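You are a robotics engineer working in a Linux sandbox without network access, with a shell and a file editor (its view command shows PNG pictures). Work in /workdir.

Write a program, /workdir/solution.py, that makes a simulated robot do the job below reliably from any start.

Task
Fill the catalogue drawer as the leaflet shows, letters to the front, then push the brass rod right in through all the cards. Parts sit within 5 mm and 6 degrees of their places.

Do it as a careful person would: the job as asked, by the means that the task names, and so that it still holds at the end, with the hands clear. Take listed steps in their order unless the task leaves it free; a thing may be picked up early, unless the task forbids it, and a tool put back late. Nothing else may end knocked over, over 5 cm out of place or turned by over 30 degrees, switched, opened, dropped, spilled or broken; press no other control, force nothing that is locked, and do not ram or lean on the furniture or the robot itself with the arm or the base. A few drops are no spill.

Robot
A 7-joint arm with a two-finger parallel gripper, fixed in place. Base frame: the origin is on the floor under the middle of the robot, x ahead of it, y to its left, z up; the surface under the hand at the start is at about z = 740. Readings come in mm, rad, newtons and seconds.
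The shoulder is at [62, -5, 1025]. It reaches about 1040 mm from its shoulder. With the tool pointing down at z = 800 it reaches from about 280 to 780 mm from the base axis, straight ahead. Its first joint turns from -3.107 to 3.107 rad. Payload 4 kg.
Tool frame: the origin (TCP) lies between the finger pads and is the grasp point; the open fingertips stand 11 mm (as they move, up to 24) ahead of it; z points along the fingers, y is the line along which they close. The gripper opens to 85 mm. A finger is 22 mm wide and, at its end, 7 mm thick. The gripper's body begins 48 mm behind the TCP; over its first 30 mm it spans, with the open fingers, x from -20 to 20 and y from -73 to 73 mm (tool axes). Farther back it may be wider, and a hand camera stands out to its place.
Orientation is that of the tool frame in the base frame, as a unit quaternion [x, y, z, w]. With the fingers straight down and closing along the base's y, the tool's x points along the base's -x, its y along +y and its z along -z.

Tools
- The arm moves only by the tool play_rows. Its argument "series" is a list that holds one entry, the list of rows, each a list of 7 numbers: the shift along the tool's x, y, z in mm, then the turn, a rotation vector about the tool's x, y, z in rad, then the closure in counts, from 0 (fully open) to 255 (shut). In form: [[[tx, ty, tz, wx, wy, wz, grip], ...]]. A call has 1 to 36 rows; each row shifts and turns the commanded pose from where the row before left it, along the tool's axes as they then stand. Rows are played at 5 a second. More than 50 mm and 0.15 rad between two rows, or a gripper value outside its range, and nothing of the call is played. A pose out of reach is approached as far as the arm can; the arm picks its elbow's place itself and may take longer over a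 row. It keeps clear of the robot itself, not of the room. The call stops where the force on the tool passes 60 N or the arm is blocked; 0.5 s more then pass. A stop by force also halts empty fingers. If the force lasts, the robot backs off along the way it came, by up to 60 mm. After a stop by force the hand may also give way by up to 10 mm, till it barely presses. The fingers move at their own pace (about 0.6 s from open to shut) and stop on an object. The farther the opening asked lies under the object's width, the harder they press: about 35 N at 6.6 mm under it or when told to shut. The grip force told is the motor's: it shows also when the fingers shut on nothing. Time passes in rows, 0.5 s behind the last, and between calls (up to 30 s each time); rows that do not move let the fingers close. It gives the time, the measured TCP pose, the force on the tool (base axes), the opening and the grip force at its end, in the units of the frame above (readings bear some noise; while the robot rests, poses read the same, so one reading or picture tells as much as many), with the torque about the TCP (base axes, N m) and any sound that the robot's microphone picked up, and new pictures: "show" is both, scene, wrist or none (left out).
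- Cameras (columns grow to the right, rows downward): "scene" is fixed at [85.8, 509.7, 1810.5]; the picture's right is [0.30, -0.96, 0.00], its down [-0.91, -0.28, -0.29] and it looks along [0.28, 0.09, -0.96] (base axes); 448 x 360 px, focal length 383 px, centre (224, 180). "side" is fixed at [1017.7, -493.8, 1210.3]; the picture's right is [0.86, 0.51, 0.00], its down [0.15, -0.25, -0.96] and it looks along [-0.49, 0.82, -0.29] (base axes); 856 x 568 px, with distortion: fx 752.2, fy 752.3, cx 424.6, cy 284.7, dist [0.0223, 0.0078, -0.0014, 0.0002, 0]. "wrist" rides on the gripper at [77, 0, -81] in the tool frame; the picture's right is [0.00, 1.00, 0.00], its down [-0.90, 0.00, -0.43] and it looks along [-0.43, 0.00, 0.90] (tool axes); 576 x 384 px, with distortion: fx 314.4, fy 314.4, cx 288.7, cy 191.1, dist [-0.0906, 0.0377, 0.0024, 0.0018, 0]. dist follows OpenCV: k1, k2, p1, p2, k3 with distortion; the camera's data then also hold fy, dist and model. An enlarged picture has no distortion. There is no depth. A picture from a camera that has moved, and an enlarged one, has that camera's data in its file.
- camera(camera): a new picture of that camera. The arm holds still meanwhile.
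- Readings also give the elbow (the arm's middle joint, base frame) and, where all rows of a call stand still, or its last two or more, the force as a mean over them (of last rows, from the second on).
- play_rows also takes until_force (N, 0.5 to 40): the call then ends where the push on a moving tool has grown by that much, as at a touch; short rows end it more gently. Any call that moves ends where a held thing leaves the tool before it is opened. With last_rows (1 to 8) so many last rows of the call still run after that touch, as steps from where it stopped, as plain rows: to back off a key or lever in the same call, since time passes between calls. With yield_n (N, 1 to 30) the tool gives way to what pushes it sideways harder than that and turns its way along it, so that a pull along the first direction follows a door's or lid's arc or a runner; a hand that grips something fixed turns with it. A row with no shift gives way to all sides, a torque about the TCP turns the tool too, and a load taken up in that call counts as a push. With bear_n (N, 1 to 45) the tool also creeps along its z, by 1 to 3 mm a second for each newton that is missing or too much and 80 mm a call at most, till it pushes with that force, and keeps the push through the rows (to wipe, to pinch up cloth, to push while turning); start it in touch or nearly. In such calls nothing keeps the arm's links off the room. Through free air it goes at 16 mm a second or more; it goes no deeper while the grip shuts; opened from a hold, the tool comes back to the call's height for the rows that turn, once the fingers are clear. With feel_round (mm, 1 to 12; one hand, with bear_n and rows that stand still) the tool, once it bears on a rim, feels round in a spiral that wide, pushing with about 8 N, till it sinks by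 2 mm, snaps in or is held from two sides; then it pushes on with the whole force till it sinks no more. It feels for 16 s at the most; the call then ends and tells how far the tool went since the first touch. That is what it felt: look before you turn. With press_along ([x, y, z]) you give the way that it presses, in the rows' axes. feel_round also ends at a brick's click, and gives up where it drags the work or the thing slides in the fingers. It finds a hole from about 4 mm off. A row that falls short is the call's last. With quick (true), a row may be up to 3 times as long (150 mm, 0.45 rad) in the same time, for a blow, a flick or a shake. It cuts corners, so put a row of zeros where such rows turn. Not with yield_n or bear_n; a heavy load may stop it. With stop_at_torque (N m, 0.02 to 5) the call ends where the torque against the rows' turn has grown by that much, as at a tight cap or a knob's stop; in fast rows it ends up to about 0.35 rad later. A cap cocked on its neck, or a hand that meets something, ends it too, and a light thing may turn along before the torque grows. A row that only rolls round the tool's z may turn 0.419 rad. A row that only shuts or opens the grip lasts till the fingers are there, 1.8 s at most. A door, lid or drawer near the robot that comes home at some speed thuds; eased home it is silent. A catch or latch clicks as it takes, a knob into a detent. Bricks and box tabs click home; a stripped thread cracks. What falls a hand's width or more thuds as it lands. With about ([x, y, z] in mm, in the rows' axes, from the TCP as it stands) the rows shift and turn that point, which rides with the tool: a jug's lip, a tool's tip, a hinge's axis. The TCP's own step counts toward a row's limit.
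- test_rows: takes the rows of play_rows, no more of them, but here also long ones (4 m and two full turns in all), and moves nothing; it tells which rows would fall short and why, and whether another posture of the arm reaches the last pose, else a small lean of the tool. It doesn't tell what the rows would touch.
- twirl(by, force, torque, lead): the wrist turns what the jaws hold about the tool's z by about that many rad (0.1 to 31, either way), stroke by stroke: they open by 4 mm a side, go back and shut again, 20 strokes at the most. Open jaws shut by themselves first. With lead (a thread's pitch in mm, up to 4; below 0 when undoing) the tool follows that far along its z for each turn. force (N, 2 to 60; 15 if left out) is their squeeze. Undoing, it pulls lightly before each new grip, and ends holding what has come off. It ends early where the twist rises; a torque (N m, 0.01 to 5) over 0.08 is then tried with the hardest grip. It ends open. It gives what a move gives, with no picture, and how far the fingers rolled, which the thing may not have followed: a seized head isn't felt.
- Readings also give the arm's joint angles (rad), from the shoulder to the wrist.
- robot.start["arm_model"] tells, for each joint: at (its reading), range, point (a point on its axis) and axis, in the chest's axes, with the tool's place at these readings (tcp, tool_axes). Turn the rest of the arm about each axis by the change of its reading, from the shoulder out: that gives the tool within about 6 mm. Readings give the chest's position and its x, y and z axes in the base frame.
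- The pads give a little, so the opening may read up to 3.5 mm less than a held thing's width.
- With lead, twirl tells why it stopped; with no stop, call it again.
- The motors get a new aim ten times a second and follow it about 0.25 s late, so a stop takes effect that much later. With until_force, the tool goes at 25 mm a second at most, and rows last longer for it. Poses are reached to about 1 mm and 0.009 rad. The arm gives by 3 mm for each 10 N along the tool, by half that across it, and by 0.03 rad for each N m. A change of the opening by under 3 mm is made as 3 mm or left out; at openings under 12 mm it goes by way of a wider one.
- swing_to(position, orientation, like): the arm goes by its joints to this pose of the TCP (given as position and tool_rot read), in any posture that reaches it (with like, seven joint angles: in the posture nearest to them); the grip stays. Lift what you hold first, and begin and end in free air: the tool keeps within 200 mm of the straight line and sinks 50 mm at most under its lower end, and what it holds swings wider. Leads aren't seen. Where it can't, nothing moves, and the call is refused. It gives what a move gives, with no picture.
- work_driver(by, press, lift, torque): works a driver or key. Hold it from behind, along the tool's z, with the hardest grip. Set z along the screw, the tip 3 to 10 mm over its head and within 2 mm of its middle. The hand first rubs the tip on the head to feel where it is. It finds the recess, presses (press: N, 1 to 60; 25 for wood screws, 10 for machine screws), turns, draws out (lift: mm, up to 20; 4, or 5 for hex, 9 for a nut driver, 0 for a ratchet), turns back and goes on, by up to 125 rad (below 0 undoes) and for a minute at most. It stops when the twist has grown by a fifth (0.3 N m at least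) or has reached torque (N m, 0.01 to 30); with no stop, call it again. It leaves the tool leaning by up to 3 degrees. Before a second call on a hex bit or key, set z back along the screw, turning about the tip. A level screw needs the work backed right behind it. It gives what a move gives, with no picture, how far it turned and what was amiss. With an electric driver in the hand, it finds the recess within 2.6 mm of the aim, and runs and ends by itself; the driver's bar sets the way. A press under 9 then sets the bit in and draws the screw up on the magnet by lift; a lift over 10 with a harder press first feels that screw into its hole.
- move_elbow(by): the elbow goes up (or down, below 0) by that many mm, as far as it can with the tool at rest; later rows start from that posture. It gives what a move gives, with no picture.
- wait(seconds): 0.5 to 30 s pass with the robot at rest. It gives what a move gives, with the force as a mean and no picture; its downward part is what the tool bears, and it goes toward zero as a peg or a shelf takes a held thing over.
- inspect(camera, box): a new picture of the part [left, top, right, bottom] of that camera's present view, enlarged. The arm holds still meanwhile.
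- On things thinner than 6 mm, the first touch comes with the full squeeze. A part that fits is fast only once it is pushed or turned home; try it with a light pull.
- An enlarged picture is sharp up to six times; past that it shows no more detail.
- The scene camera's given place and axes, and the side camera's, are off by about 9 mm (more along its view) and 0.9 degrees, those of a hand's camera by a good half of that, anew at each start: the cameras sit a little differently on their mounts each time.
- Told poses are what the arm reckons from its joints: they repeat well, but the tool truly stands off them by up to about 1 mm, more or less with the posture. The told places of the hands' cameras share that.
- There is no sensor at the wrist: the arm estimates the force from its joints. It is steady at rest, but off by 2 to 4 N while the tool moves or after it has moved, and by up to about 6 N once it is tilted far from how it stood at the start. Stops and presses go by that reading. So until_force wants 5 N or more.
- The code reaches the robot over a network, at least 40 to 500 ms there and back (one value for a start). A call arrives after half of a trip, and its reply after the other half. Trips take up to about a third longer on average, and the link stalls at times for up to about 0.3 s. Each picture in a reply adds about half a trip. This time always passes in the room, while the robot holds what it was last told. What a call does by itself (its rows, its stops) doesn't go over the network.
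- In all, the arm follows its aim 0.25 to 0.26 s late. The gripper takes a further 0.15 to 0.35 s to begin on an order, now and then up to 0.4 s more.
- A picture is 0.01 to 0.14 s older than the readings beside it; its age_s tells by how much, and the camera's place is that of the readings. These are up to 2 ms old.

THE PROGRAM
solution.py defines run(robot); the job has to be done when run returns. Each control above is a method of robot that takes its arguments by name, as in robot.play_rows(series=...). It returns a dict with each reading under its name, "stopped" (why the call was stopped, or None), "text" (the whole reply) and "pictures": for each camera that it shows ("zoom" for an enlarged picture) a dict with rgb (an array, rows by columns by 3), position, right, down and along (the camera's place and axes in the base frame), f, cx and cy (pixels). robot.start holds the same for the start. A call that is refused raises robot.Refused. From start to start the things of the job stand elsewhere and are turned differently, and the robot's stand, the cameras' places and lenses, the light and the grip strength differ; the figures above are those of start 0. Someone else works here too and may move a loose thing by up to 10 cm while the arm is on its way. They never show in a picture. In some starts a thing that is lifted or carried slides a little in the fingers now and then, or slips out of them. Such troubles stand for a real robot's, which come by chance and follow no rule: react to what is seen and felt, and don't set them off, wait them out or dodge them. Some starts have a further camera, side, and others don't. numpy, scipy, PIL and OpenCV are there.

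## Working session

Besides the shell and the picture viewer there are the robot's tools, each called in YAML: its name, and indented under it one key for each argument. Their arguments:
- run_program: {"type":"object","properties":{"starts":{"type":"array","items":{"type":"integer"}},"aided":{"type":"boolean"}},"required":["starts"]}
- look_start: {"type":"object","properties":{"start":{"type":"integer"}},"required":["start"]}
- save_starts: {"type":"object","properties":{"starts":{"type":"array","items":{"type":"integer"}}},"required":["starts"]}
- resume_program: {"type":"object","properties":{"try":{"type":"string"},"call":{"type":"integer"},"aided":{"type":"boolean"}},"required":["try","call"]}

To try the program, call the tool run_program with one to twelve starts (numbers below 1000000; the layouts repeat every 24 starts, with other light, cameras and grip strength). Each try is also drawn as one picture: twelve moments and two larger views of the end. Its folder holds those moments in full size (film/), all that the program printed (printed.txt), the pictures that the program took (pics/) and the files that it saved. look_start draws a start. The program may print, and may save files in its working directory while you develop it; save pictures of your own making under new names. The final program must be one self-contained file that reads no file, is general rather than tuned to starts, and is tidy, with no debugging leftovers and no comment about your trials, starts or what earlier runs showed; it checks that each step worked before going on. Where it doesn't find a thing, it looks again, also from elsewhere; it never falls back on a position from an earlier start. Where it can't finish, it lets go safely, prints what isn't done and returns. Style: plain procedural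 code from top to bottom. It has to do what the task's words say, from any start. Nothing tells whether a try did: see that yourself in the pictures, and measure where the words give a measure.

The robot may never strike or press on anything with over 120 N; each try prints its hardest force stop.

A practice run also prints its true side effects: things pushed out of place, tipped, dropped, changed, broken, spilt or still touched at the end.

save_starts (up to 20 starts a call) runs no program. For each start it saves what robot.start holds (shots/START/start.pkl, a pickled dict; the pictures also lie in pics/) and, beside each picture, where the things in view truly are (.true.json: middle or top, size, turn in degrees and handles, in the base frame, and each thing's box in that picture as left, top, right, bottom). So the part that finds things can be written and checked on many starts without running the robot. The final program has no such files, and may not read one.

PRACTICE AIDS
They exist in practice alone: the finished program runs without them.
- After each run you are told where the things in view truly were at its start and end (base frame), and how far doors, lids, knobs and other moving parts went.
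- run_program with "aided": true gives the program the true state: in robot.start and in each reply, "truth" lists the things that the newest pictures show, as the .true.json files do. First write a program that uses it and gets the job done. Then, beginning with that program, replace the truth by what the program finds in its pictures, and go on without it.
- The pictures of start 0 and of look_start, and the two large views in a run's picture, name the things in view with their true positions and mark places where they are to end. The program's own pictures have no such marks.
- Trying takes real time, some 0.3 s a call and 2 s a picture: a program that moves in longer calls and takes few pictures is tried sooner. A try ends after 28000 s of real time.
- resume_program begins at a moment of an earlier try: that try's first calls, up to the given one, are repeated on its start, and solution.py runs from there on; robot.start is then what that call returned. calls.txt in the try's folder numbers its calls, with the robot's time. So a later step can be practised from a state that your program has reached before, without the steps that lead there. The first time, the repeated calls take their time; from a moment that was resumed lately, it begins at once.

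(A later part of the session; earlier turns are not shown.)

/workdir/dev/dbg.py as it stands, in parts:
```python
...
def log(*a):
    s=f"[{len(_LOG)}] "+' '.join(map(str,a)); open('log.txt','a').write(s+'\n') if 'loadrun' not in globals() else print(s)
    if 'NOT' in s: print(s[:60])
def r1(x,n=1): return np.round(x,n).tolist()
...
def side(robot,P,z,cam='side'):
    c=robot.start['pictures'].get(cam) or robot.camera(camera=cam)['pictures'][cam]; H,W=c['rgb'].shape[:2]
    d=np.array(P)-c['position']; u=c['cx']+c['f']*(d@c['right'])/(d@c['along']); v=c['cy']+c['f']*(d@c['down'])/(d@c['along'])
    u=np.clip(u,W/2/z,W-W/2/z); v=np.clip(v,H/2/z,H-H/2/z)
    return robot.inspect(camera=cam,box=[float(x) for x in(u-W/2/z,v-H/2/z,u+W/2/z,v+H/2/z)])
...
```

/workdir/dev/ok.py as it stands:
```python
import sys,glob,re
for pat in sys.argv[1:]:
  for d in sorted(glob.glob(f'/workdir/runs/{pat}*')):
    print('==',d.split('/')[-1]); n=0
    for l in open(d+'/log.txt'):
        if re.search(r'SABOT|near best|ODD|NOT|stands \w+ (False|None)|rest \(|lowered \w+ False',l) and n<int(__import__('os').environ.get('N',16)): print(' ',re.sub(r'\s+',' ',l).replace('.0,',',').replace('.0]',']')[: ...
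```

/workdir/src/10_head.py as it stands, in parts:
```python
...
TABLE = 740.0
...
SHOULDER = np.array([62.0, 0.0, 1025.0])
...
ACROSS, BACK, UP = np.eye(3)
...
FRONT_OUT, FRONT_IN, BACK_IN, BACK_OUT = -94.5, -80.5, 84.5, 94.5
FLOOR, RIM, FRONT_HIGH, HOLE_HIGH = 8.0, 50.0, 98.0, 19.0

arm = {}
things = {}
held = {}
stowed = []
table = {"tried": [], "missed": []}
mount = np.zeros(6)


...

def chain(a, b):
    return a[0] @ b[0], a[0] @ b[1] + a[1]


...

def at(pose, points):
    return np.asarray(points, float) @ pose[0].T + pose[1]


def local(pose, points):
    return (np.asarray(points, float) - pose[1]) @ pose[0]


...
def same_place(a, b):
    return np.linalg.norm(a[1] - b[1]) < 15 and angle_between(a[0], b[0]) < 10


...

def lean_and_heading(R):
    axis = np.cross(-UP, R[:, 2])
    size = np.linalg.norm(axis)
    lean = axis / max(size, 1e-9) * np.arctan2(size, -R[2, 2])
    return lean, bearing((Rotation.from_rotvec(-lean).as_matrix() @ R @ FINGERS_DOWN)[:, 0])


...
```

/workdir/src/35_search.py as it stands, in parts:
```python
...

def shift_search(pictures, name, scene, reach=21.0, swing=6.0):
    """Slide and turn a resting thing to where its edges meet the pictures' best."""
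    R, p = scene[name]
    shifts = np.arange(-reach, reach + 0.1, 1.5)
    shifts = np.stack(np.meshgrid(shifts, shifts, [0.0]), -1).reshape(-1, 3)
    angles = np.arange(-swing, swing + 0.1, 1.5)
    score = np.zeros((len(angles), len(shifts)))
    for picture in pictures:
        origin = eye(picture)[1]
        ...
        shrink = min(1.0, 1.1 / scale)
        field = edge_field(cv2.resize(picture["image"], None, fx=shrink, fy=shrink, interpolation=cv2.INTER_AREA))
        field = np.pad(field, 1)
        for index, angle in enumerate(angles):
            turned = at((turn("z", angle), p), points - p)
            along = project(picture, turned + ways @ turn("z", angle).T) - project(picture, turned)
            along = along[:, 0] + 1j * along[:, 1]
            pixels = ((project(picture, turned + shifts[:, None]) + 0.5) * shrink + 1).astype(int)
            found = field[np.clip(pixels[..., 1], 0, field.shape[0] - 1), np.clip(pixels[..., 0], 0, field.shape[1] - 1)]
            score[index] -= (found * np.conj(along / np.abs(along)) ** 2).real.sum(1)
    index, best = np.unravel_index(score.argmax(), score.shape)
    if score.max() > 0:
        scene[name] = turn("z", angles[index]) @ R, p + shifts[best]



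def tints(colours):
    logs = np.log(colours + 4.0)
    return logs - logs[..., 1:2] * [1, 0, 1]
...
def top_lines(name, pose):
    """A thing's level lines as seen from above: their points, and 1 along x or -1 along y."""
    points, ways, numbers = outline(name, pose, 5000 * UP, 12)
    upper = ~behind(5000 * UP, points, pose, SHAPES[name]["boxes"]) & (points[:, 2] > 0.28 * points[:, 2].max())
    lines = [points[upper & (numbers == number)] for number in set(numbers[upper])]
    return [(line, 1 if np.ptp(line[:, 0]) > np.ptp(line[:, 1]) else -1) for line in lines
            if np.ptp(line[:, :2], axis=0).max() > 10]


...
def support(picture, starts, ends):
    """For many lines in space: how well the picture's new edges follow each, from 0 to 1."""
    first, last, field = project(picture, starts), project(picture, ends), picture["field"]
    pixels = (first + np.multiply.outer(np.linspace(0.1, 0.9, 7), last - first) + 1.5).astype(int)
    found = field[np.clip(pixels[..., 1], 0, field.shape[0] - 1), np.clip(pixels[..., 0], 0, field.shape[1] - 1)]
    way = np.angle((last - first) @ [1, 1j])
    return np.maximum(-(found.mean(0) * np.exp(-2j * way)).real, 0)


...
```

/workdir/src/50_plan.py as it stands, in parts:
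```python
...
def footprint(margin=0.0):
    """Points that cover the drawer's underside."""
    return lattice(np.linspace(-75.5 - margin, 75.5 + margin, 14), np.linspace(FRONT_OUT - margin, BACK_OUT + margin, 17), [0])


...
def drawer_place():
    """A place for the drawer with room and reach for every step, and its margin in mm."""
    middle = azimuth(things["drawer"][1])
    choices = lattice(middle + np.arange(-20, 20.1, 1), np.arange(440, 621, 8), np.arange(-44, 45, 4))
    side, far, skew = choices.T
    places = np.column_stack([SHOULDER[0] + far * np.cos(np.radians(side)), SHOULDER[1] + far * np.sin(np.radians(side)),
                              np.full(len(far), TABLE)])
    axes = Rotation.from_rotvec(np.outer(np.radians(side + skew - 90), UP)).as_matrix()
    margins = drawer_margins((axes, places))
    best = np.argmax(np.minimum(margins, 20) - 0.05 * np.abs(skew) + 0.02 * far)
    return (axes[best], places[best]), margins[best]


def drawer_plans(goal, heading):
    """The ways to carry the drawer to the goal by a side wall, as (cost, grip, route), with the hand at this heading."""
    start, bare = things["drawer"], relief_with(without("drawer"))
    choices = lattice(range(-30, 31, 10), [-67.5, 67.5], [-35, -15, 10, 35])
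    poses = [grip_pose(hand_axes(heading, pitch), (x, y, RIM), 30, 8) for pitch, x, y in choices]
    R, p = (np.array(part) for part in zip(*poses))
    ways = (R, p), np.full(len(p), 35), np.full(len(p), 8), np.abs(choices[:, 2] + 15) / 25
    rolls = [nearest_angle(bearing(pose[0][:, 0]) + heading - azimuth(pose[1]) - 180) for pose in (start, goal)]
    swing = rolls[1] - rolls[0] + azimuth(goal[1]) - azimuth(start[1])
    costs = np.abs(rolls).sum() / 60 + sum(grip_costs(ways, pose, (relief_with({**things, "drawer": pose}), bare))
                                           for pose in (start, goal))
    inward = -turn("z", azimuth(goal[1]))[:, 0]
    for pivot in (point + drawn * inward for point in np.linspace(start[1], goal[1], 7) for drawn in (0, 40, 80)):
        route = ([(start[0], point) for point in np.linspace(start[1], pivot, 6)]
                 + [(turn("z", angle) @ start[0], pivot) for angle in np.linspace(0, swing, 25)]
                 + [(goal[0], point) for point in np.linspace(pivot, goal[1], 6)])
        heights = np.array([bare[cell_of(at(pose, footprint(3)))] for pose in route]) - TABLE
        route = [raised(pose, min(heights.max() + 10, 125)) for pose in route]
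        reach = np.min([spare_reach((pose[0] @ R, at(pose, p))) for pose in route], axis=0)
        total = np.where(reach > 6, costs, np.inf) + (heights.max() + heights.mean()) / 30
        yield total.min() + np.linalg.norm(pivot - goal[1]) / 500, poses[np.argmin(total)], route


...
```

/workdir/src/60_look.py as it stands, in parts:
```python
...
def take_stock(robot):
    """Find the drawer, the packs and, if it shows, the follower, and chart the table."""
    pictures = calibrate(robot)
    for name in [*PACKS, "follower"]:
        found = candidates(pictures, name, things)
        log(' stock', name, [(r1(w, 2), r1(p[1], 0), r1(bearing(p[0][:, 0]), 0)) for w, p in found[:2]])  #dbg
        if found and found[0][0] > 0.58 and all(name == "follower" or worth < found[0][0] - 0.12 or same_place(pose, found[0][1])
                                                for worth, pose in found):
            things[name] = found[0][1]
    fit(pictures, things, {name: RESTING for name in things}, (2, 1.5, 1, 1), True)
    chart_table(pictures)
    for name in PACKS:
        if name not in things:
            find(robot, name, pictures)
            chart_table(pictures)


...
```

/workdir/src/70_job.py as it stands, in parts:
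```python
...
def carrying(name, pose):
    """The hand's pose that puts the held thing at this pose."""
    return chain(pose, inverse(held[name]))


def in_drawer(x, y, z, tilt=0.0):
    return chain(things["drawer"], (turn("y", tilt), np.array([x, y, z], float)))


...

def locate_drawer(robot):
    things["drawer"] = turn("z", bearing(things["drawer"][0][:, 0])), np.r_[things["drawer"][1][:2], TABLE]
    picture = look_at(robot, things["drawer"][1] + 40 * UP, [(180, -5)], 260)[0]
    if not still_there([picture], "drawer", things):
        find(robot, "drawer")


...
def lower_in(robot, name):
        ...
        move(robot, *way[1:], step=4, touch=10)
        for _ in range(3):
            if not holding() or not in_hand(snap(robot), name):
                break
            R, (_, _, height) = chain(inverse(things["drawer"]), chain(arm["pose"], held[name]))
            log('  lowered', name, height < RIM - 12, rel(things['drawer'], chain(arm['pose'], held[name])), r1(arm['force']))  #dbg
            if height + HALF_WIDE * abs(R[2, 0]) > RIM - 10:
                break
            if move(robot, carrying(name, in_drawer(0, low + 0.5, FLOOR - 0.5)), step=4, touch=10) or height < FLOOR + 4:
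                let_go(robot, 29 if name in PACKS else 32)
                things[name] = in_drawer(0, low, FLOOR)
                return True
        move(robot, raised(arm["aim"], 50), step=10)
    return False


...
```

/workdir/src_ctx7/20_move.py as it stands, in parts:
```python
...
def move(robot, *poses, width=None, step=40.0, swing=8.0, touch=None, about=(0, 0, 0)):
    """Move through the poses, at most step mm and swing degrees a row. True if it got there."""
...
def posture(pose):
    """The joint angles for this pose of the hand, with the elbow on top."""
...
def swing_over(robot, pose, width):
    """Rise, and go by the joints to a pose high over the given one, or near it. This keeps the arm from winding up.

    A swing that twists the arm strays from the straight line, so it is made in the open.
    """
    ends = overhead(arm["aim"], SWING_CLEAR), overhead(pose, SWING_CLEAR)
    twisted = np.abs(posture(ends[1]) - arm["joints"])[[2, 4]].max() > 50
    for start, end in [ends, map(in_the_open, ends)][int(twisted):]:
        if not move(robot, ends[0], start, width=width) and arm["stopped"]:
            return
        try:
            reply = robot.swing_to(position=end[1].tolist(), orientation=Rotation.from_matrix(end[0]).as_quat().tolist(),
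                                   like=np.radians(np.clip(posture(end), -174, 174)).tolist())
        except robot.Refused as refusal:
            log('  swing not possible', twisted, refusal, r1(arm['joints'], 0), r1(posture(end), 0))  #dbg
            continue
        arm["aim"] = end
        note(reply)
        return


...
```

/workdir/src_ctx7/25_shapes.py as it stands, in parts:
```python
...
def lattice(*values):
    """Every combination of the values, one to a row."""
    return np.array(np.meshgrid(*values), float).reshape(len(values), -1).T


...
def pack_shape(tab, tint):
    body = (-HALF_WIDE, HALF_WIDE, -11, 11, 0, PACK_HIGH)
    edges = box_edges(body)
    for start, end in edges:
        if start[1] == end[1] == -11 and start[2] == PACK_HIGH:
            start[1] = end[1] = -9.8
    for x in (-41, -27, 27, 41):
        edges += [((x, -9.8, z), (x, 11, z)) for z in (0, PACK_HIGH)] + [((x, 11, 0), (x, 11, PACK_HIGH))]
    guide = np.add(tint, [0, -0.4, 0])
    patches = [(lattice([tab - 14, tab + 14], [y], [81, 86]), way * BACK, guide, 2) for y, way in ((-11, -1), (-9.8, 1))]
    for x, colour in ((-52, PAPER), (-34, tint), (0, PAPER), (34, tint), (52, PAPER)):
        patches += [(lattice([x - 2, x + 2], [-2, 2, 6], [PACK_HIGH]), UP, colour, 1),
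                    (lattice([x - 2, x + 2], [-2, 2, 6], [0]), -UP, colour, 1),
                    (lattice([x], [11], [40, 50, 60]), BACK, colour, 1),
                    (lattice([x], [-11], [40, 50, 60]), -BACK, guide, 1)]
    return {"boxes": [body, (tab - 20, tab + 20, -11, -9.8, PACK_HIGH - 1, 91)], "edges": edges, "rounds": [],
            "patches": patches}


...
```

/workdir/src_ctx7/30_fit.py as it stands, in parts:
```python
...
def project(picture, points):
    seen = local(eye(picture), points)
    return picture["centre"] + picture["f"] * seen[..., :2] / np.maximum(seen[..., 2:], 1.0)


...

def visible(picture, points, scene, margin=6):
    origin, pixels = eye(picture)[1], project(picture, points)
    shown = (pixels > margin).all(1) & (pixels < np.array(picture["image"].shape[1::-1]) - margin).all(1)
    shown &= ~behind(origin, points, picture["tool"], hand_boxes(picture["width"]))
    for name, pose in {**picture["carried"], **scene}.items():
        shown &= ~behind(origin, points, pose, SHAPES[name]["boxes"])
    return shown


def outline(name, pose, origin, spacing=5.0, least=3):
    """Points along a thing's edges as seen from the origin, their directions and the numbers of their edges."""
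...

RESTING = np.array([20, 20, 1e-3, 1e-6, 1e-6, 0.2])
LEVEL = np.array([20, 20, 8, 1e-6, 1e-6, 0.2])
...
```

```bash
cd /workdir; cat > /tmp/e.py <<'E'
from dev.sub import *
sub('20_move.py','''            reply = robot.swing_to(position=end[1].tolist(), orientation=Rotation.from_matrix(end[0]).as_quat().tolist(),
                                   like=np.radians(np.clip(posture(end), -174, 174)).tolist())
        except robot.Refused as refusal:
            log('  swing not possible', twisted, refusal, r1(arm['joints'], 0), r1(posture(end), 0))  #dbg
''','''            reply = robot.swing_to(position=end[1].tolist(),
                                   orientation=Rotation.from_matrix(end[0]).as_quat().tolist(),
                                   like=np.radians(np.clip(posture(end), -174, 174)).tolist())
        except robot.Refused:
            log('  swing not possible', twisted, r1(arm['joints'], 0), r1(posture(end), 0))  #dbg
''')
sub('25_shapes.py','''    patches = [(lattice([tab - 14, tab + 14], [y], [81, 86]), way * BACK, guide, 2) for y, way in ((-11, -1), (-9.8, 1))]
''','''    patches = [(lattice([tab - 14, tab + 14], [y], [81, 86]), way * BACK, guide, 2)
               for y, way in ((-11, -1), (-9.8, 1))]
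''')
sub('35_search.py','''def shift_search(''','''def field_at(field, pixels):
    height, width = field.shape
    return field[np.clip(pixels[..., 1], 0, height - 1), np.clip(pixels[..., 0], 0, width - 1)]


def shift_search(''')
sub('35_search.py','''            found = field[np.clip(pixels[..., 1], 0, field.shape[0] - 1), np.clip(pixels[..., 0], 0, field.shape[1] - 1)]
            score[index] -= (found * np.conj(''','''            score[index] -= (field_at(field, pixels) * np.conj(''')
sub('35_search.py','''    first, last, field = project(picture, starts), project(picture, ends), picture["field"]
''','''    first, last = project(picture, starts), project(picture, ends)
''')
sub('35_search.py','''    found = field[np.clip(pixels[..., 1], 0, field.shape[0] - 1), np.clip(pixels[..., 0], 0, field.shape[1] - 1)]
    way = np.angle((last - first) @ [1, 1j])
    return np.maximum(-(found.mean(0) * np.exp''','''    way = np.angle((last - first) @ [1, 1j])
    return np.maximum(-(field_at(picture["field"], pixels).mean(0) * np.exp''')
sub('35_search.py','''p + shifts[best]



def tints(colours):
''','''p + shifts[best]


def tints(colours):
''')
sub('35_search.py','points, ways, numbers = outline(name, pose, 5000','points, _, numbers = outline(name, pose, 5000')
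sub('50_plan.py','''    return lattice(np.linspace(-75.5 - margin, 75.5 + margin, 14), np.linspace(FRONT_OUT - margin, BACK_OUT + margin, 17), [0])
''','''    return lattice(np.linspace(-1, 1, 14) * (75.5 + margin), np.linspace(-1, 1, 17) * (BACK_OUT + margin), [0])
''')
sub('50_plan.py','''    places = np.column_stack([SHOULDER[0] + far * np.cos(np.radians(side)), SHOULDER[1] + far * np.sin(np.radians(side)),
                              np.full(len(far), TABLE)])
''','''    places = np.column_stack([SHOULDER[0] + far * np.cos(np.radians(side)),
                              SHOULDER[1] + far * np.sin(np.radians(side)), np.full(len(far), TABLE)])
''')
sub('50_plan.py','"""The ways to carry the drawer to the goal by a side wall, as (cost, grip, route), with the hand at this heading."""',
 '"""The ways to carry the drawer to the goal by a side wall with the hand at this heading: (cost, grip, route)."""')
sub('60_look.py','''        if found and found[0][0] > 0.58 and all(name == "follower" or worth < found[0][0] - 0.12 or same_place(pose, found[0][1])
                                                for worth, pose in found):
            things[name] = found[0][1]
''','''        best, place = found[0] if found else (0, None)
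        rivals = [pose for worth, pose in found if worth >= best - 0.12 and not same_place(pose, place)]
        if best > 0.58 and (name == "follower" or not rivals):
            things[name] = place
''')
sub('70_job.py','''            if move(robot, carrying(name, in_drawer(0, low + 0.5, FLOOR - 0.5)), step=4, touch=10) or height < FLOOR + 4:
''','''            standing = carrying(name, in_drawer(0, low + 0.5, FLOOR - 0.5))
            if move(robot, standing, step=4, touch=10) or height < FLOOR + 4:
''')
sub('70_job.py','''def locate_drawer(robot):
''','''def locate_drawer(robot):
    """Place the drawer anew after it has been moved."""
''')
sub('70_job.py','''def in_drawer(x, y, z, tilt=0.0):
''','''def in_drawer(x, y, z, tilt=0.0):
    """A pose given in the drawer's frame, tilted to one side."""
''')
sub('10_head.py','''def chain(a, b):
''','''def chain(a, b):
    """Pose b, which is given in the frame of pose a."""
''')
sub('10_head.py','''def at(pose, points):
''','''def at(pose, points):
    """Where points given in the pose's frame lie."""
''')
sub('10_head.py','''def local(pose, points):
''','''def local(pose, points):
    """The points in the pose's frame."""
''')
sub('10_head.py','''def lean_and_heading(R):
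''','''def lean_and_heading(R):
    """The hand's axes as a lean from straight down (a rotation vector) and a heading."""
''')
sub('10_head.py','''arm = {}
things = {}
held = {}
stowed = []
table = {"tried": [], "missed": []}
mount = np.zeros(6)
''','''arm = {}                             # the latest readings and the commanded pose
things = {}                          # the poses of the things that rest
held = {}                            # the pose of the thing in the hand, in the tool's frame
stowed = []                          # what is in its final place
table = {"tried": [], "missed": []}  # charts of the table top, and the places and grips that did not work
mount = np.zeros(6)                  # the hand camera's shift and turn on its mount
''')
sub('30_fit.py','''RESTING = np.array(''','''# How far a fit may shift (mm) and turn (rad) a thing, along and about x, y and z.
RESTING = np.array(''')
sub('30_fit.py','''def visible(picture, points, scene, margin=6):
''','''def visible(picture, points, scene, margin=6):
    """Which points are in the picture and hidden neither by the hand nor by a known thing."""
''')
E
PYTHONPATH=. python /tmp/e.py; ./mk; awk 'length>120{print FILENAME": "FNR": "length": "$0}' solution.py; grep -n -B3 -A1 "^# -----" solution.py | grep -c "^[0-9]*-$"; grep -n "^# -----" -B3 solution.py | cut -c1-60 | head -50; ./mk dev/dbg.py
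```

```text
26
62-    """A step did not work and cannot be made good."""
63-
64-
65:# -------------------------------------------------------
--
144-    return np.interp(width, [0, 22, 45, 65, 85], [24.4, 
145-
146-
147:# ------------------------------------------------------
--
290-    return False
291-
292-
293:# ------------------------------------------------------
--
379-SHAPES.update({name: pack_shape(tab, tint) for name, (ta
380-
381-
382:# ------------------------------------------------------
--
555-    return R, target - R @ (CAMERA_AT + distance * CAMER
556-
557-
558:# ------------------------------------------------------
--
895-    return sorted(found, key=lambda item: -item[0])
896-
897-
898:# ------------------------------------------------------
--
1026-    return np.minimum(np.minimum(722 - far, far - 255),
1027-
1028-
1029:# -----------------------------------------------------
--
1280-            yield cost - room[cell_of(middle + far * wa
1281-
1282-
1283:# -----------------------------------------------------
--
1506-    return -0.2 < held["rod"][0][2, 1] < 0.35
1507-
1508-
1509:# -----------------------------------------------------
```

run_program:
  starts: [94,95,96,97,98,99,100,101,102,103,104,105]

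```text
start 94: the program ran to its end; ended at 786 s after 393 calls; force stops 0; side effects: none; picture: runs/036_start94/film.png
truly, at the start (base frame, mm): catalogue drawer middle [322.0, 507.0, 789.0], turned -48.0 degrees; red card pack middle [400.0, 248.0, 797.0], turned -44.0 degrees; yellow card pack middle [46.0, 510.0, 797.0], turned -45.0 degrees; green card pack middle [452.0, 302.0, 797.0], turned -44.0 degrees; blue card pack middle [152.0, 616.0, 797.0], turned -45.0 degrees; pink card pack middle [348.0, 193.0, 797.0], turned -44.0 degrees; grey card pack middle [99.0, 563.0, 797.0], turned -45.0 degrees; follower block middle [-10.0, 727.0, 790.0], turned 57.0 degrees; brass rod middle [519.0, 190.0, 768.0], turned -44.0 degrees; card board middle [71.0, 591.0, 755.0], turned -45.0 degrees; card and rod board middle [429.0, 220.0, 756.0], turned -44.0 degrees; catalogue leaflet middle [452.0, 734.0, 873.0], turned -47.0 degrees
truly, at the end (base frame, mm): catalogue drawer middle [351.0, 479.0, 789.0], turned -58.0 degrees; red card pack middle [292.0, 442.0, 793.0], turned -58.0 degrees; yellow card pack middle [311.0, 454.0, 793.0], turned -58.0 degrees; green card pack middle [331.0, 467.0, 793.0], turned -58.0 degrees; blue card pack middle [350.0, 479.0, 793.0], turned -58.0 degrees; pink card pack middle [368.0, 491.0, 793.0], turned -58.0 degrees; grey card pack middle [387.0, 502.0, 793.0], turned -58.0 degrees; follower block middle [409.0, 516.0, 798.0], turned 122.0 degrees; brass rod middle [338.0, 472.0, 758.0], turned -58.0 degrees; card board middle [71.0, 591.0, 755.0], turned -45.0 degrees; card and rod board middle [430.0, 220.0, 756.0], turned -44.0 degrees; catalogue leaflet middle [452.0, 734.0, 873.0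], turned -47.0 degrees
The drawer is filled and the rod is home.

start 95: the program ran to its end; ended at 645 s after 345 calls; force stops 0; side effects: none; picture: runs/036_start95/film.png
truly, at the start (base frame, mm): catalogue drawer middle [323.0, 566.0, 789.0], turned -35.0 degrees; red card pack middle [398.0, 320.0, 797.0], turned -44.0 degrees; yellow card pack middle [42.0, 576.0, 797.0], turned -44.0 degrees; green card pack middle [450.0, 374.0, 797.0], turned -44.0 degrees; blue card pack middle [147.0, 683.0, 797.0], turned -44.0 degrees; pink card pack middle [345.0, 267.0, 797.0], turned -44.0 degrees; grey card pack middle [94.0, 629.0, 797.0], turned -44.0 degrees; follower block middle [136.0, 786.0, 790.0], turned 135.0 degrees; brass rod middle [516.0, 261.0, 768.0], turned -44.0 degrees; card board middle [65.0, 657.0, 755.0], turned -44.0 degrees
truly, at the end (base frame, mm): catalogue drawer middle [338.0, 586.0, 789.0], turned -39.0 degrees; red card pack middle [293.0, 532.0, 793.0], turned -39.0 degrees; yellow card pack middle [309.0, 549.0, 793.0], turned -39.0 degrees; green card pack middle [322.0, 567.0, 793.0], turned -39.0 degrees; blue card pack middle [336.0, 584.0, 793.0], turned -39.0 degrees; pink card pack middle [350.0, 601.0, 793.0], turned -39.0 degrees; grey card pack middle [364.0, 618.0, 793.0], turned -39.0 degrees; follower block middle [380.0, 639.0, 798.0], turned -39.0 degrees; brass rod middle [329.0, 575.0, 758.0], turned -39.0 degrees; card and rod board middle [426.0, 293.0, 756.0], turned -44.0 degrees; card board middle [65.0, 657.0, 755.0], turned -44.0 degrees; catalogue leaflet middle [489.0, 780.0, 873.0], turned -48.0 degrees
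The drawer is filled and the rod is home.

start 96: the program ran to its end; ended at 757 s after 376 calls; force stops 0; side effects: none; picture: runs/036_start96/film.png
truly, at the start (base frame, mm): catalogue drawer middle [442.0, 554.0, 789.0], turned 154.0 degrees; red card pack middle [589.0, 354.0, 797.0], turned -41.0 degrees; yellow card pack middle [204.0, 614.0, 797.0], turned -47.0 degrees; green card pack middle [638.0, 411.0, 797.0], turned -41.0 degrees; blue card pack middle [314.0, 717.0, 797.0], turned -47.0 degrees; pink card pack middle [540.0, 298.0, 797.0], turned -41.0 degrees; grey card pack middle [259.0, 666.0, 797.0], turned -47.0 degrees; follower block middle [91.0, 819.0, 755.0], turned 30.0 degrees; brass rod middle [710.0, 303.0, 768.0], turned -41.0 degrees; card board middle [232.0, 695.0, 755.0], turned -47.0 degrees
truly, at the end (base frame, mm): catalogue drawer middle [546.0, 585.0, 789.0], turned -46.0 degrees; red card pack middle [496.0, 537.0, 793.0], turned -46.0 degrees; yellow card pack middle [511.0, 552.0, 793.0], turned -46.0 degrees; green card pack middle [529.0, 568.0, 793.0], turned -46.0 degrees; blue card pack middle [545.0, 584.0, 793.0], turned -46.0 degrees; pink card pack middle [560.0, 600.0, 793.0], turned -46.0 degrees; grey card pack middle [577.0, 614.0, 793.0], turned -46.0 degrees; follower block middle [595.0, 632.0, 798.0], turned -46.0 degrees; brass rod middle [535.0, 575.0, 758.0], turned -46.0 degrees; card and rod board middle [619.0, 328.0, 756.0], turned -41.0 degrees; card board middle [232.0, 695.0, 755.0], turned -47.0 degrees; catalogue leaflet middle [675.0, 784.0, 873.0], turned -36.0 degrees
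The drawer is filled and the rod is home.

start 97: the program ran to its end; ended at 719 s after 373 calls; force stops 0; side effects: none; picture: runs/036_start97/film.png
truly, at the start (base frame, mm): catalogue drawer middle [499.0, 464.0, 789.0], turned -63.0 degrees; red card pack middle [584.0, 225.0, 797.0], turned -48.0 degrees; yellow card pack middle [223.0, 474.0, 797.0], turned -45.0 degrees; green card pack middle [639.0, 275.0, 797.0], turned -48.0 degrees; blue card pack middle [329.0, 581.0, 797.0], turned -45.0 degrees; pink card pack middle [528.0, 175.0, 797.0], turned -48.0 degrees; grey card pack middle [276.0, 528.0, 797.0], turned -45.0 degrees; follower block middle [123.0, 668.0, 790.0], turned -154.0 degrees; brass rod middle [698.0, 159.0, 768.0], turned -48.0 degrees; card board middle [247.0, 556.0, 755.0], turned -45.0 degrees
truly, at the end (base frame, mm): catalogue drawer middle [527.0, 438.0, 789.0], turned -61.0 degrees; red card pack middle [466.0, 404.0, 793.0], turned -61.0 degrees; yellow card pack middle [485.0, 415.0, 793.0], turned -61.0 degrees; green card pack middle [505.0, 426.0, 793.0], turned -61.0 degrees; blue card pack middle [524.0, 437.0, 793.0], turned -61.0 degrees; pink card pack middle [544.0, 448.0, 793.0], turned -61.0 degrees; grey card pack middle [563.0, 458.0, 793.0], turned -61.0 degrees; follower block middle [586.0, 471.0, 798.0], turned -61.0 degrees; brass rod middle [515.0, 431.0, 758.0], turned -61.0 degrees; card board middle [247.0, 556.0, 755.0], turned -45.0 degrees; card and rod board middle [610.0, 195.0, 756.0], turned -48.0 degrees; catalogue leaflet middle [752.0, 563.0, 873.0], turned -45.0 degrees
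The drawer is filled and the rod is home.

start 98: the program ran to its end; ended at 667 s after 353 calls; force stops 0; side effects: none; picture: runs/036_start98/film.png
truly, at the start (base frame, mm): catalogue drawer middle [343.0, 583.0, 789.0], turned -50.0 degrees; red card pack middle [403.0, 320.0, 797.0], turned -45.0 degrees; yellow card pack middle [20.0, 587.0, 797.0], turned -56.0 degrees; green card pack middle [456.0, 373.0, 797.0], turned -45.0 degrees; blue card pack middle [144.0, 671.0, 797.0], turned -56.0 degrees; pink card pack middle [350.0, 267.0, 797.0], turned -45.0 degrees; grey card pack middle [82.0, 629.0, 797.0], turned -56.0 degrees; follower block middle [68.0, 800.0, 802.0], turned -11.0 degrees; brass rod middle [520.0, 259.0, 768.0], turned -45.0 degrees; card and rod board middle [431.0, 291.0, 756.0], turned -45.0 degrees
truly, at the end (base frame, mm): catalogue drawer middle [363.0, 597.0, 789.0], turned -40.0 degrees; red card pack middle [317.0, 545.0, 793.0], turned -40.0 degrees; yellow card pack middle [332.0, 561.0, 793.0], turned -40.0 degrees; green card pack middle [347.0, 580.0, 793.0], turned -40.0 degrees; blue card pack middle [361.0, 597.0, 793.0], turned -40.0 degrees; pink card pack middle [376.0, 613.0, 793.0], turned -40.0 degrees; grey card pack middle [391.0, 629.0, 793.0], turned -40.0 degrees; follower block middle [409.0, 648.0, 798.0], turned -40.0 degrees; brass rod middle [353.0, 587.0, 758.0], turned -41.0 degrees; card and rod board middle [431.0, 291.0, 756.0], turned -45.0 degrees; card board middle [59.0, 662.0, 755.0], turned -56.0 degrees; catalogue leaflet middle [554.0, 728.0, 873.0], turned -48.0 degrees
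The drawer is filled and the rod is home.

start 99: the program ran to its end; ended at 731 s after 368 calls; force stops 0; side effects: none; picture: runs/036_start99/film.png
truly, at the start (base frame, mm): catalogue drawer middle [429.0, 578.0, 789.0], turned -48.0 degrees; red card pack middle [471.0, 312.0, 797.0], turned -33.0 degrees; yellow card pack middle [111.0, 571.0, 797.0], turned -45.0 degrees; green card pack middle [511.0, 375.0, 797.0], turned -33.0 degrees; blue card pack middle [217.0, 676.0, 797.0], turned -45.0 degrees; pink card pack middle [430.0, 249.0, 797.0], turned -33.0 degrees; grey card pack middle [164.0, 624.0, 797.0], turned -45.0 degrees; follower block middle [135.0, 756.0, 802.0], turned -151.0 degrees; brass rod middle [598.0, 278.0, 768.0], turned -33.0 degrees
truly, at the end (base frame, mm): catalogue drawer middle [434.0, 599.0, 789.0], turned -44.0 degrees; red card pack middle [385.0, 549.0, 793.0], turned -44.0 degrees; yellow card pack middle [401.0, 564.0, 793.0], turned -44.0 degrees; green card pack middle [417.0, 582.0, 793.0], turned -44.0 degrees; blue card pack middle [432.0, 598.0, 793.0], turned -44.0 degrees; pink card pack middle [447.0, 614.0, 793.0], turned -44.0 degrees; grey card pack middle [462.0, 630.0, 793.0], turned -44.0 degrees; follower block middle [480.0, 649.0, 798.0], turned 136.0 degrees; brass rod middle [424.0, 588.0, 758.0], turned -44.0 degrees; card board middle [136.0, 652.0, 755.0], turned -45.0 degrees; card and rod board middle [504.0, 290.0, 756.0], turned -33.0 degrees; catalogue leaflet middle [606.0, 756.0, 873.0], turned -45.0 degrees
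The drawer is filled and the rod is home.

start 100: the program ran to its end; ended at 715 s after 339 calls; force stops 0; side effects: none; picture: runs/036_start100/film.png
truly, at the start (base frame, mm): catalogue drawer middle [431.0, 453.0, 789.0], turned -17.0 degrees; red card pack middle [515.0, 210.0, 797.0], turned -42.0 degrees; yellow card pack middle [143.0, 485.0, 797.0], turned -44.0 degrees; green card pack middle [565.0, 266.0, 797.0], turned -42.0 degrees; blue card pack middle [247.0, 593.0, 797.0], turned -44.0 degrees; pink card pack middle [465.0, 155.0, 797.0], turned -42.0 degrees; grey card pack middle [195.0, 539.0, 797.0], turned -44.0 degrees; follower block middle [69.0, 594.0, 802.0], turned -158.0 degrees; brass rod middle [635.0, 156.0, 768.0], turned -42.0 degrees; card and rod board middle [545.0, 184.0, 756.0], turned -42.0 degrees
truly, at the end (base frame, mm): catalogue drawer middle [455.0, 459.0, 789.0], turned -56.0 degrees; red card pack middle [396.0, 420.0, 793.0], turned -56.0 degrees; yellow card pack middle [415.0, 433.0, 793.0], turned -56.0 degrees; green card pack middle [433.0, 445.0, 793.0], turned -56.0 degrees; blue card pack middle [452.0, 457.0, 793.0], turned -56.0 degrees; pink card pack middle [470.0, 470.0, 793.0], turned -56.0 degrees; grey card pack middle [490.0, 482.0, 793.0], turned -56.0 degrees; follower block middle [512.0, 497.0, 798.0], turned -56.0 degrees; brass rod middle [443.0, 450.0, 758.0], turned -56.0 degrees; card board middle [166.0, 566.0, 755.0], turned -44.0 degrees; card and rod board middle [545.0, 184.0, 756.0], turned -42.0 degrees; catalogue leaflet middle [696.0, 588.0, 873.0], turned -38.0 degrees
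The drawer is filled and the rod is home.

start 101: the program ran to its end; ended at 631 s after 343 calls; force stops 0; side effects: none; picture: runs/036_start101/film.png
truly, at the start (base frame, mm): catalogue drawer middle [461.0, 462.0, 789.0], turned -38.0 degrees; red card pack middle [507.0, 208.0, 797.0], turned -42.0 degrees; yellow card pack middle [132.0, 485.0, 797.0], turned -57.0 degrees; green card pack middle [557.0, 264.0, 797.0], turned -42.0 degrees; blue card pack middle [258.0, 566.0, 797.0], turned -57.0 degrees; pink card pack middle [457.0, 151.0, 797.0], turned -42.0 degrees; grey card pack middle [195.0, 526.0, 797.0], turned -57.0 degrees; follower block middle [110.0, 728.0, 790.0], turned 79.0 degrees; brass rod middle [628.0, 154.0, 768.0], turned -42.0 degrees; card board middle [173.0, 559.0, 755.0], turned -57.0 degrees
truly, at the end (base frame, mm): catalogue drawer middle [473.0, 470.0, 789.0], turned -55.0 degrees; red card pack middle [415.0, 431.0, 793.0], turned -55.0 degrees; yellow card pack middle [433.0, 444.0, 793.0], turned -55.0 degrees; green card pack middle [452.0, 456.0, 793.0], turned -55.0 degrees; blue card pack middle [469.0, 469.0, 793.0], turned -55.0 degrees; pink card pack middle [487.0, 482.0, 793.0], turned -55.0 degrees; grey card pack middle [505.0, 494.0, 793.0], turned -55.0 degrees; follower block middle [528.0, 510.0, 798.0], turned -55.0 degrees; brass rod middle [460.0, 463.0, 758.0], turned -55.0 degrees; card board middle [173.0, 559.0, 755.0], turned -57.0 degrees; card and rod board middle [537.0, 181.0, 756.0], turned -42.0 degrees; catalogue leaflet middle [618.0, 667.0, 873.0], turned -37.0 degrees
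The drawer is filled and the rod is home.

start 102: the program ran to its end; ended at 746 s after 359 calls; force stops 0; side effects: none; picture: runs/036_start102/film.png
truly, at the start (base frame, mm): catalogue drawer middle [345.0, 427.0, 789.0], turned -45.0 degrees; red card pack middle [438.0, 231.0, 797.0], turned -34.0 degrees; yellow card pack middle [50.0, 476.0, 797.0], turned -46.0 degrees; green card pack middle [480.0, 293.0, 797.0], turned -34.0 degrees; blue card pack middle [157.0, 581.0, 797.0], turned -46.0 degrees; pink card pack middle [396.0, 168.0, 797.0], turned -34.0 degrees; grey card pack middle [103.0, 528.0, 797.0], turned -46.0 degrees; follower block middle [-38.0, 529.0, 802.0], turned 39.0 degrees; brass rod middle [565.0, 194.0, 768.0], turned -34.0 degrees; card board middle [76.0, 557.0, 755.0], turned -46.0 degrees
truly, at the end (base frame, mm): catalogue drawer middle [312.0, 426.0, 789.0], turned -64.0 degrees; red card pack middle [249.0, 395.0, 793.0], turned -64.0 degrees; yellow card pack middle [269.0, 405.0, 793.0], turned -64.0 degrees; green card pack middle [290.0, 415.0, 793.0], turned -64.0 degrees; blue card pack middle [309.0, 425.0, 793.0], turned -64.0 degrees; pink card pack middle [329.0, 435.0, 793.0], turned -64.0 degrees; grey card pack middle [349.0, 445.0, 793.0], turned -64.0 degrees; follower block middle [372.0, 457.0, 798.0], turned 116.0 degrees; brass rod middle [299.0, 419.0, 758.0], turned -64.0 degrees; card board middle [76.0, 557.0, 755.0], turned -46.0 degrees; card and rod board middle [472.0, 208.0, 756.0], turned -34.0 degrees; catalogue leaflet middle [545.0, 599.0, 873.0], turned -28.0 degrees
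The drawer is filled and the rod is home.

start 103: the program ran to its end; ended at 626 s after 331 calls; force stops 0; side effects: none; picture: runs/036_start103/film.png
truly, at the start (base frame, mm): catalogue drawer middle [537.0, 457.0, 789.0], turned -61.0 degrees; red card pack middle [575.0, 212.0, 797.0], turned -44.0 degrees; yellow card pack middle [207.0, 462.0, 797.0], turned -44.0 degrees; green card pack middle [627.0, 266.0, 797.0], turned -44.0 degrees; blue card pack middle [311.0, 570.0, 797.0], turned -44.0 degrees; pink card pack middle [522.0, 158.0, 797.0], turned -44.0 degrees; grey card pack middle [259.0, 516.0, 797.0], turned -44.0 degrees; follower block middle [128.0, 597.0, 802.0], turned -146.0 degrees; brass rod middle [693.0, 153.0, 768.0], turned -44.0 degrees; card and rod board middle [603.0, 184.0, 756.0], turned -44.0 degrees
truly, at the end (base frame, mm): catalogue drawer middle [501.0, 498.0, 789.0], turned -28.0 degrees; red card pack middle [468.0, 437.0, 793.0], turned -28.0 degrees; yellow card pack middle [478.0, 456.0, 793.0], turned -28.0 degrees; green card pack middle [489.0, 477.0, 793.0], turned -28.0 degrees; blue card pack middle [499.0, 496.0, 793.0], turned -28.0 degrees; pink card pack middle [510.0, 515.0, 793.0], turned -28.0 degrees; grey card pack middle [519.0, 535.0, 793.0], turned -28.0 degrees; follower block middle [532.0, 558.0, 798.0], turned 152.0 degrees; brass rod middle [493.0, 485.0, 758.0], turned -28.0 degrees; card and rod board middle [603.0, 184.0, 756.0], turned -44.0 degrees; card board middle [230.0, 543.0, 755.0], turned -44.0 degrees; catalogue leaflet middle [749.0, 597.0, 873.0], turned -48.0 degrees
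The drawer is filled and the rod is home.

start 104: the program ran to its end; ended at 649 s after 333 calls; force stops 0; side effects: none; picture: runs/036_start104/film.png
truly, at the start (base frame, mm): catalogue drawer middle [428.0, 372.0, 789.0], turned -124.0 degrees; red card pack middle [519.0, 142.0, 797.0], turned -49.0 degrees; yellow card pack middle [152.0, 404.0, 797.0], turned -45.0 degrees; green card pack middle [576.0, 192.0, 797.0], turned -49.0 degrees; blue card pack middle [258.0, 510.0, 797.0], turned -45.0 degrees; pink card pack middle [462.0, 93.0, 797.0], turned -49.0 degrees; grey card pack middle [205.0, 457.0, 797.0], turned -45.0 degrees; follower block middle [192.0, 622.0, 802.0], turned 21.0 degrees; brass rod middle [632.0, 74.0, 768.0], turned -49.0 degrees; card board middle [177.0, 485.0, 755.0], turned -45.0 degrees
truly, at the end (base frame, mm): catalogue drawer middle [493.0, 383.0, 789.0], turned -67.0 degrees; red card pack middle [428.0, 357.0, 793.0], turned -67.0 degrees; yellow card pack middle [448.0, 365.0, 793.0], turned -67.0 degrees; green card pack middle [470.0, 374.0, 793.0], turned -67.0 degrees; blue card pack middle [490.0, 383.0, 793.0], turned -67.0 degrees; pink card pack middle [511.0, 391.0, 793.0], turned -67.0 degrees; grey card pack middle [531.0, 400.0, 793.0], turned -67.0 degrees; follower block middle [557.0, 409.0, 798.0], turned 113.0 degrees; brass rod middle [479.0, 378.0, 758.0], turned -67.0 degrees; card board middle [177.0, 485.0, 755.0], turned -45.0 degrees; card and rod board middle [545.0, 112.0, 756.0], turned -49.0 degrees; catalogue leaflet middle [584.0, 630.0, 873.0], turned -36.0 degrees
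The drawer is filled and the rod is home.

start 105: the program ran to its end; ended at 788 s after 412 calls; force stops 0; side effects: none; picture: runs/036_start105/film.png
truly, at the start (base frame, mm): catalogue drawer middle [395.0, 503.0, 789.0], turned -21.0 degrees; red card pack middle [479.0, 247.0, 797.0], turned -44.0 degrees; yellow card pack middle [113.0, 517.0, 797.0], turned -38.0 degrees; green card pack middle [531.0, 302.0, 797.0], turned -44.0 degrees; blue card pack middle [206.0, 635.0, 797.0], turned -38.0 degrees; pink card pack middle [427.0, 193.0, 797.0], turned -44.0 degrees; grey card pack middle [159.0, 576.0, 797.0], turned -38.0 degrees; follower block middle [-93.0, 635.0, 755.0], turned 80.0 degrees; brass rod middle [598.0, 190.0, 768.0], turned -44.0 degrees; card and rod board middle [508.0, 220.0, 756.0], turned -44.0 degrees
truly, at the end (base frame, mm): catalogue drawer middle [425.0, 495.0, 789.0], turned -51.0 degrees; red card pack middle [370.0, 452.0, 793.0], turned -51.0 degrees; yellow card pack middle [388.0, 465.0, 793.0], turned -51.0 degrees; green card pack middle [405.0, 480.0, 793.0], turned -51.0 degrees; blue card pack middle [422.0, 494.0, 793.0], turned -51.0 degrees; pink card pack middle [440.0, 507.0, 793.0], turned -51.0 degrees; grey card pack middle [456.0, 522.0, 793.0], turned -51.0 degrees; follower block middle [478.0, 538.0, 798.0], turned -51.0 degrees; brass rod middle [413.0, 487.0, 758.0], turned -51.0 degrees; card board middle [128.0, 601.0, 755.0], turned -38.0 degrees; card and rod board middle [508.0, 220.0, 756.0], turned -44.0 degrees; catalogue leaflet middle [616.0, 664.0, 873.0], turned -37.0 degrees
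The drawer is filled and the rod is home.
```

```bash
cd /workdir; cp -r src src_ctx8a; cat dev/an.py | head -30; N=8 python dev/ok.py 036 | cut -c1-190
```

```text
import sys,re,glob,ast
for pat in sys.argv[1:]:
  for d in sorted(glob.glob(f'/workdir/runs/{pat}*')):
    print('==',d.split('/')[-1]); n=0
    for l in open(d+'/log.txt'):
        l=l.rstrip(); t=l.split(); k=t[1]; show=False
        if k=='in':
            w=float(t[4]); s,r=ast.literal_eval(l[l.index('(['):]); show=w<.42 or max(map(abs,s))>3.5 or max(map(abs,r))>3
        elif k=='there':
            w=max(ast.literal_eval(l[l.index('[',2):l.index(']',8)+1])); s,r=ast.literal_eval(l[l.rindex('(['):]); show=w<.45 or max(map(abs,s))>7
        elif k=='lowered': show=t[3]=='False'
        elif k in('near','wide','NOT','swing'): show=True; l=l[:120]
        elif k=='move': show=True; l=re.sub(r'stopped in row (\d+): (.{30}).*?\(\[',r'row \1 \2 ([',l)[:130]
        elif k=='grip': show='rest None' not in l or float(t[t.index('lean')+1])>25
        elif k=='stock': show=(ast.literal_eval(l[l.index('[',2):]) or [(0,)])[0][0]<.6; l=l[:110]
        elif k=='rod' and t[2] in('entry','at'): show=abs(float(t[-1]))>2.9
        elif k=='rod' and t[2]=='depth': show=not(60<float(t[3])<70 or float(t[3])>185.5)
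        elif k=='rod' and t[2]=='tip': show=max(map(abs,ast.literal_eval(l[l.index('[',2):l.index(']',8)+1])))>1.6
        elif k=='ODD': show=True
        if show and n<int(__import__('os').environ.get('N',14)): print(' ',re.sub(r'\s+',' ',l).replace('.0,',',').replace('.0]',']')); n+=1
== 036_start100
  [61] near best rod 0.62 ([636, 158, 768], [-0, -0, 1]) 
== 036_start101
  [62] near best rod 0.62 ([629, 157, 768], [0, 0, 1]) 
== 036_start102
  [14] near best drawer 0.75 ([265, 404, 740], [0, 0, 1]) 
  [17] near best drawer 0.79 ([265, 403, 740], [0, 0, 1]) 
  [70] near best rod 0.74 ([566, 193, 768], [-0, -0, 1]) 
== 036_start103
  [61] near best rod 0.64 ([693, 154, 768], [-0, -0, 1]) 
== 036_start104
  [61] near best rod 0.69 ([633, 74, 768], [-0, -0, 1]) 
== 036_start105
  [14] near best drawer 0.79 ([310, 459, 740], [-0, 0, 1]) 
  [53] grip follower cost 8.0 23.6 inf open 85.0 lean 30.0 rest ([327, 691, 802], [0.7, -0.7, 0]) 
  [56] grip follower cost 2.3 7.4 inf open 58.0 lean 45.0 rest ([327, 691, 740], [0, 0, 1]) 
  [73] near best rod 0.43 ([597, 190, 768], [0, 0, 1]) 
== 036_start94
  [25] ODD dropped green [450.8, 301.2, 942] 248.4 
  [28] near best green 0.76 ([451, 302, 752], [0, 0, 1]) 
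  [38] lowered blue False ([1.3, 15.1, 40.9], [0, 3, 0.1]) [-0.1, -0.7, -2.1] 
  [40] lowered blue False ([-0.3, 14.7, 40.1], [-0.1, 4, 0.2]) [0.1, -0.1, -1.2] 
  [75] near best rod 0.66 ([519, 190, 768], [0, -0, 1]) 
== 036_start95
  [61] near best rod 0.69 ([516, 263, 768], [-0, -0, 1]) 
== 036_start96
  [47] grip follower cost 7.8 21.7 inf open 85.0 lean 40.0 rest ([447, 667, 802], [0.5, -0.9, 0]) 
  [50] grip follower cost 2.4 7.3 inf open 58.0 lean 45.0 rest ([417, 615, 740], [0, 0, 1]) 
  [67] near best rod 0.6 ([712, 303, 768], [0, -0, 1]) 
== 036_start97
  [14] near best drawer 0.74 ([385, 366, 740], [-0, 0, 1]) 
  [17] near best drawer 0.81 ([385, 366, 740], [-0, 0, 1]) 
  [70] near best rod 0.61 ([699, 160, 768], [-0, -0, 1]) 
== 036_start98
  [61] near best rod 0.7 ([521, 261, 768], [0, -0, 1]) 
== 036_start99
  [14] near best drawer 0.79 ([337, 543, 740], [-0, 0, 1]) 
  [17] near best drawer 0.87 ([337, 543, 740], [-0, 0, 1]) 
  [70] near best rod 0.72 ([597, 279, 768], [-0, -0, 1]) 
```

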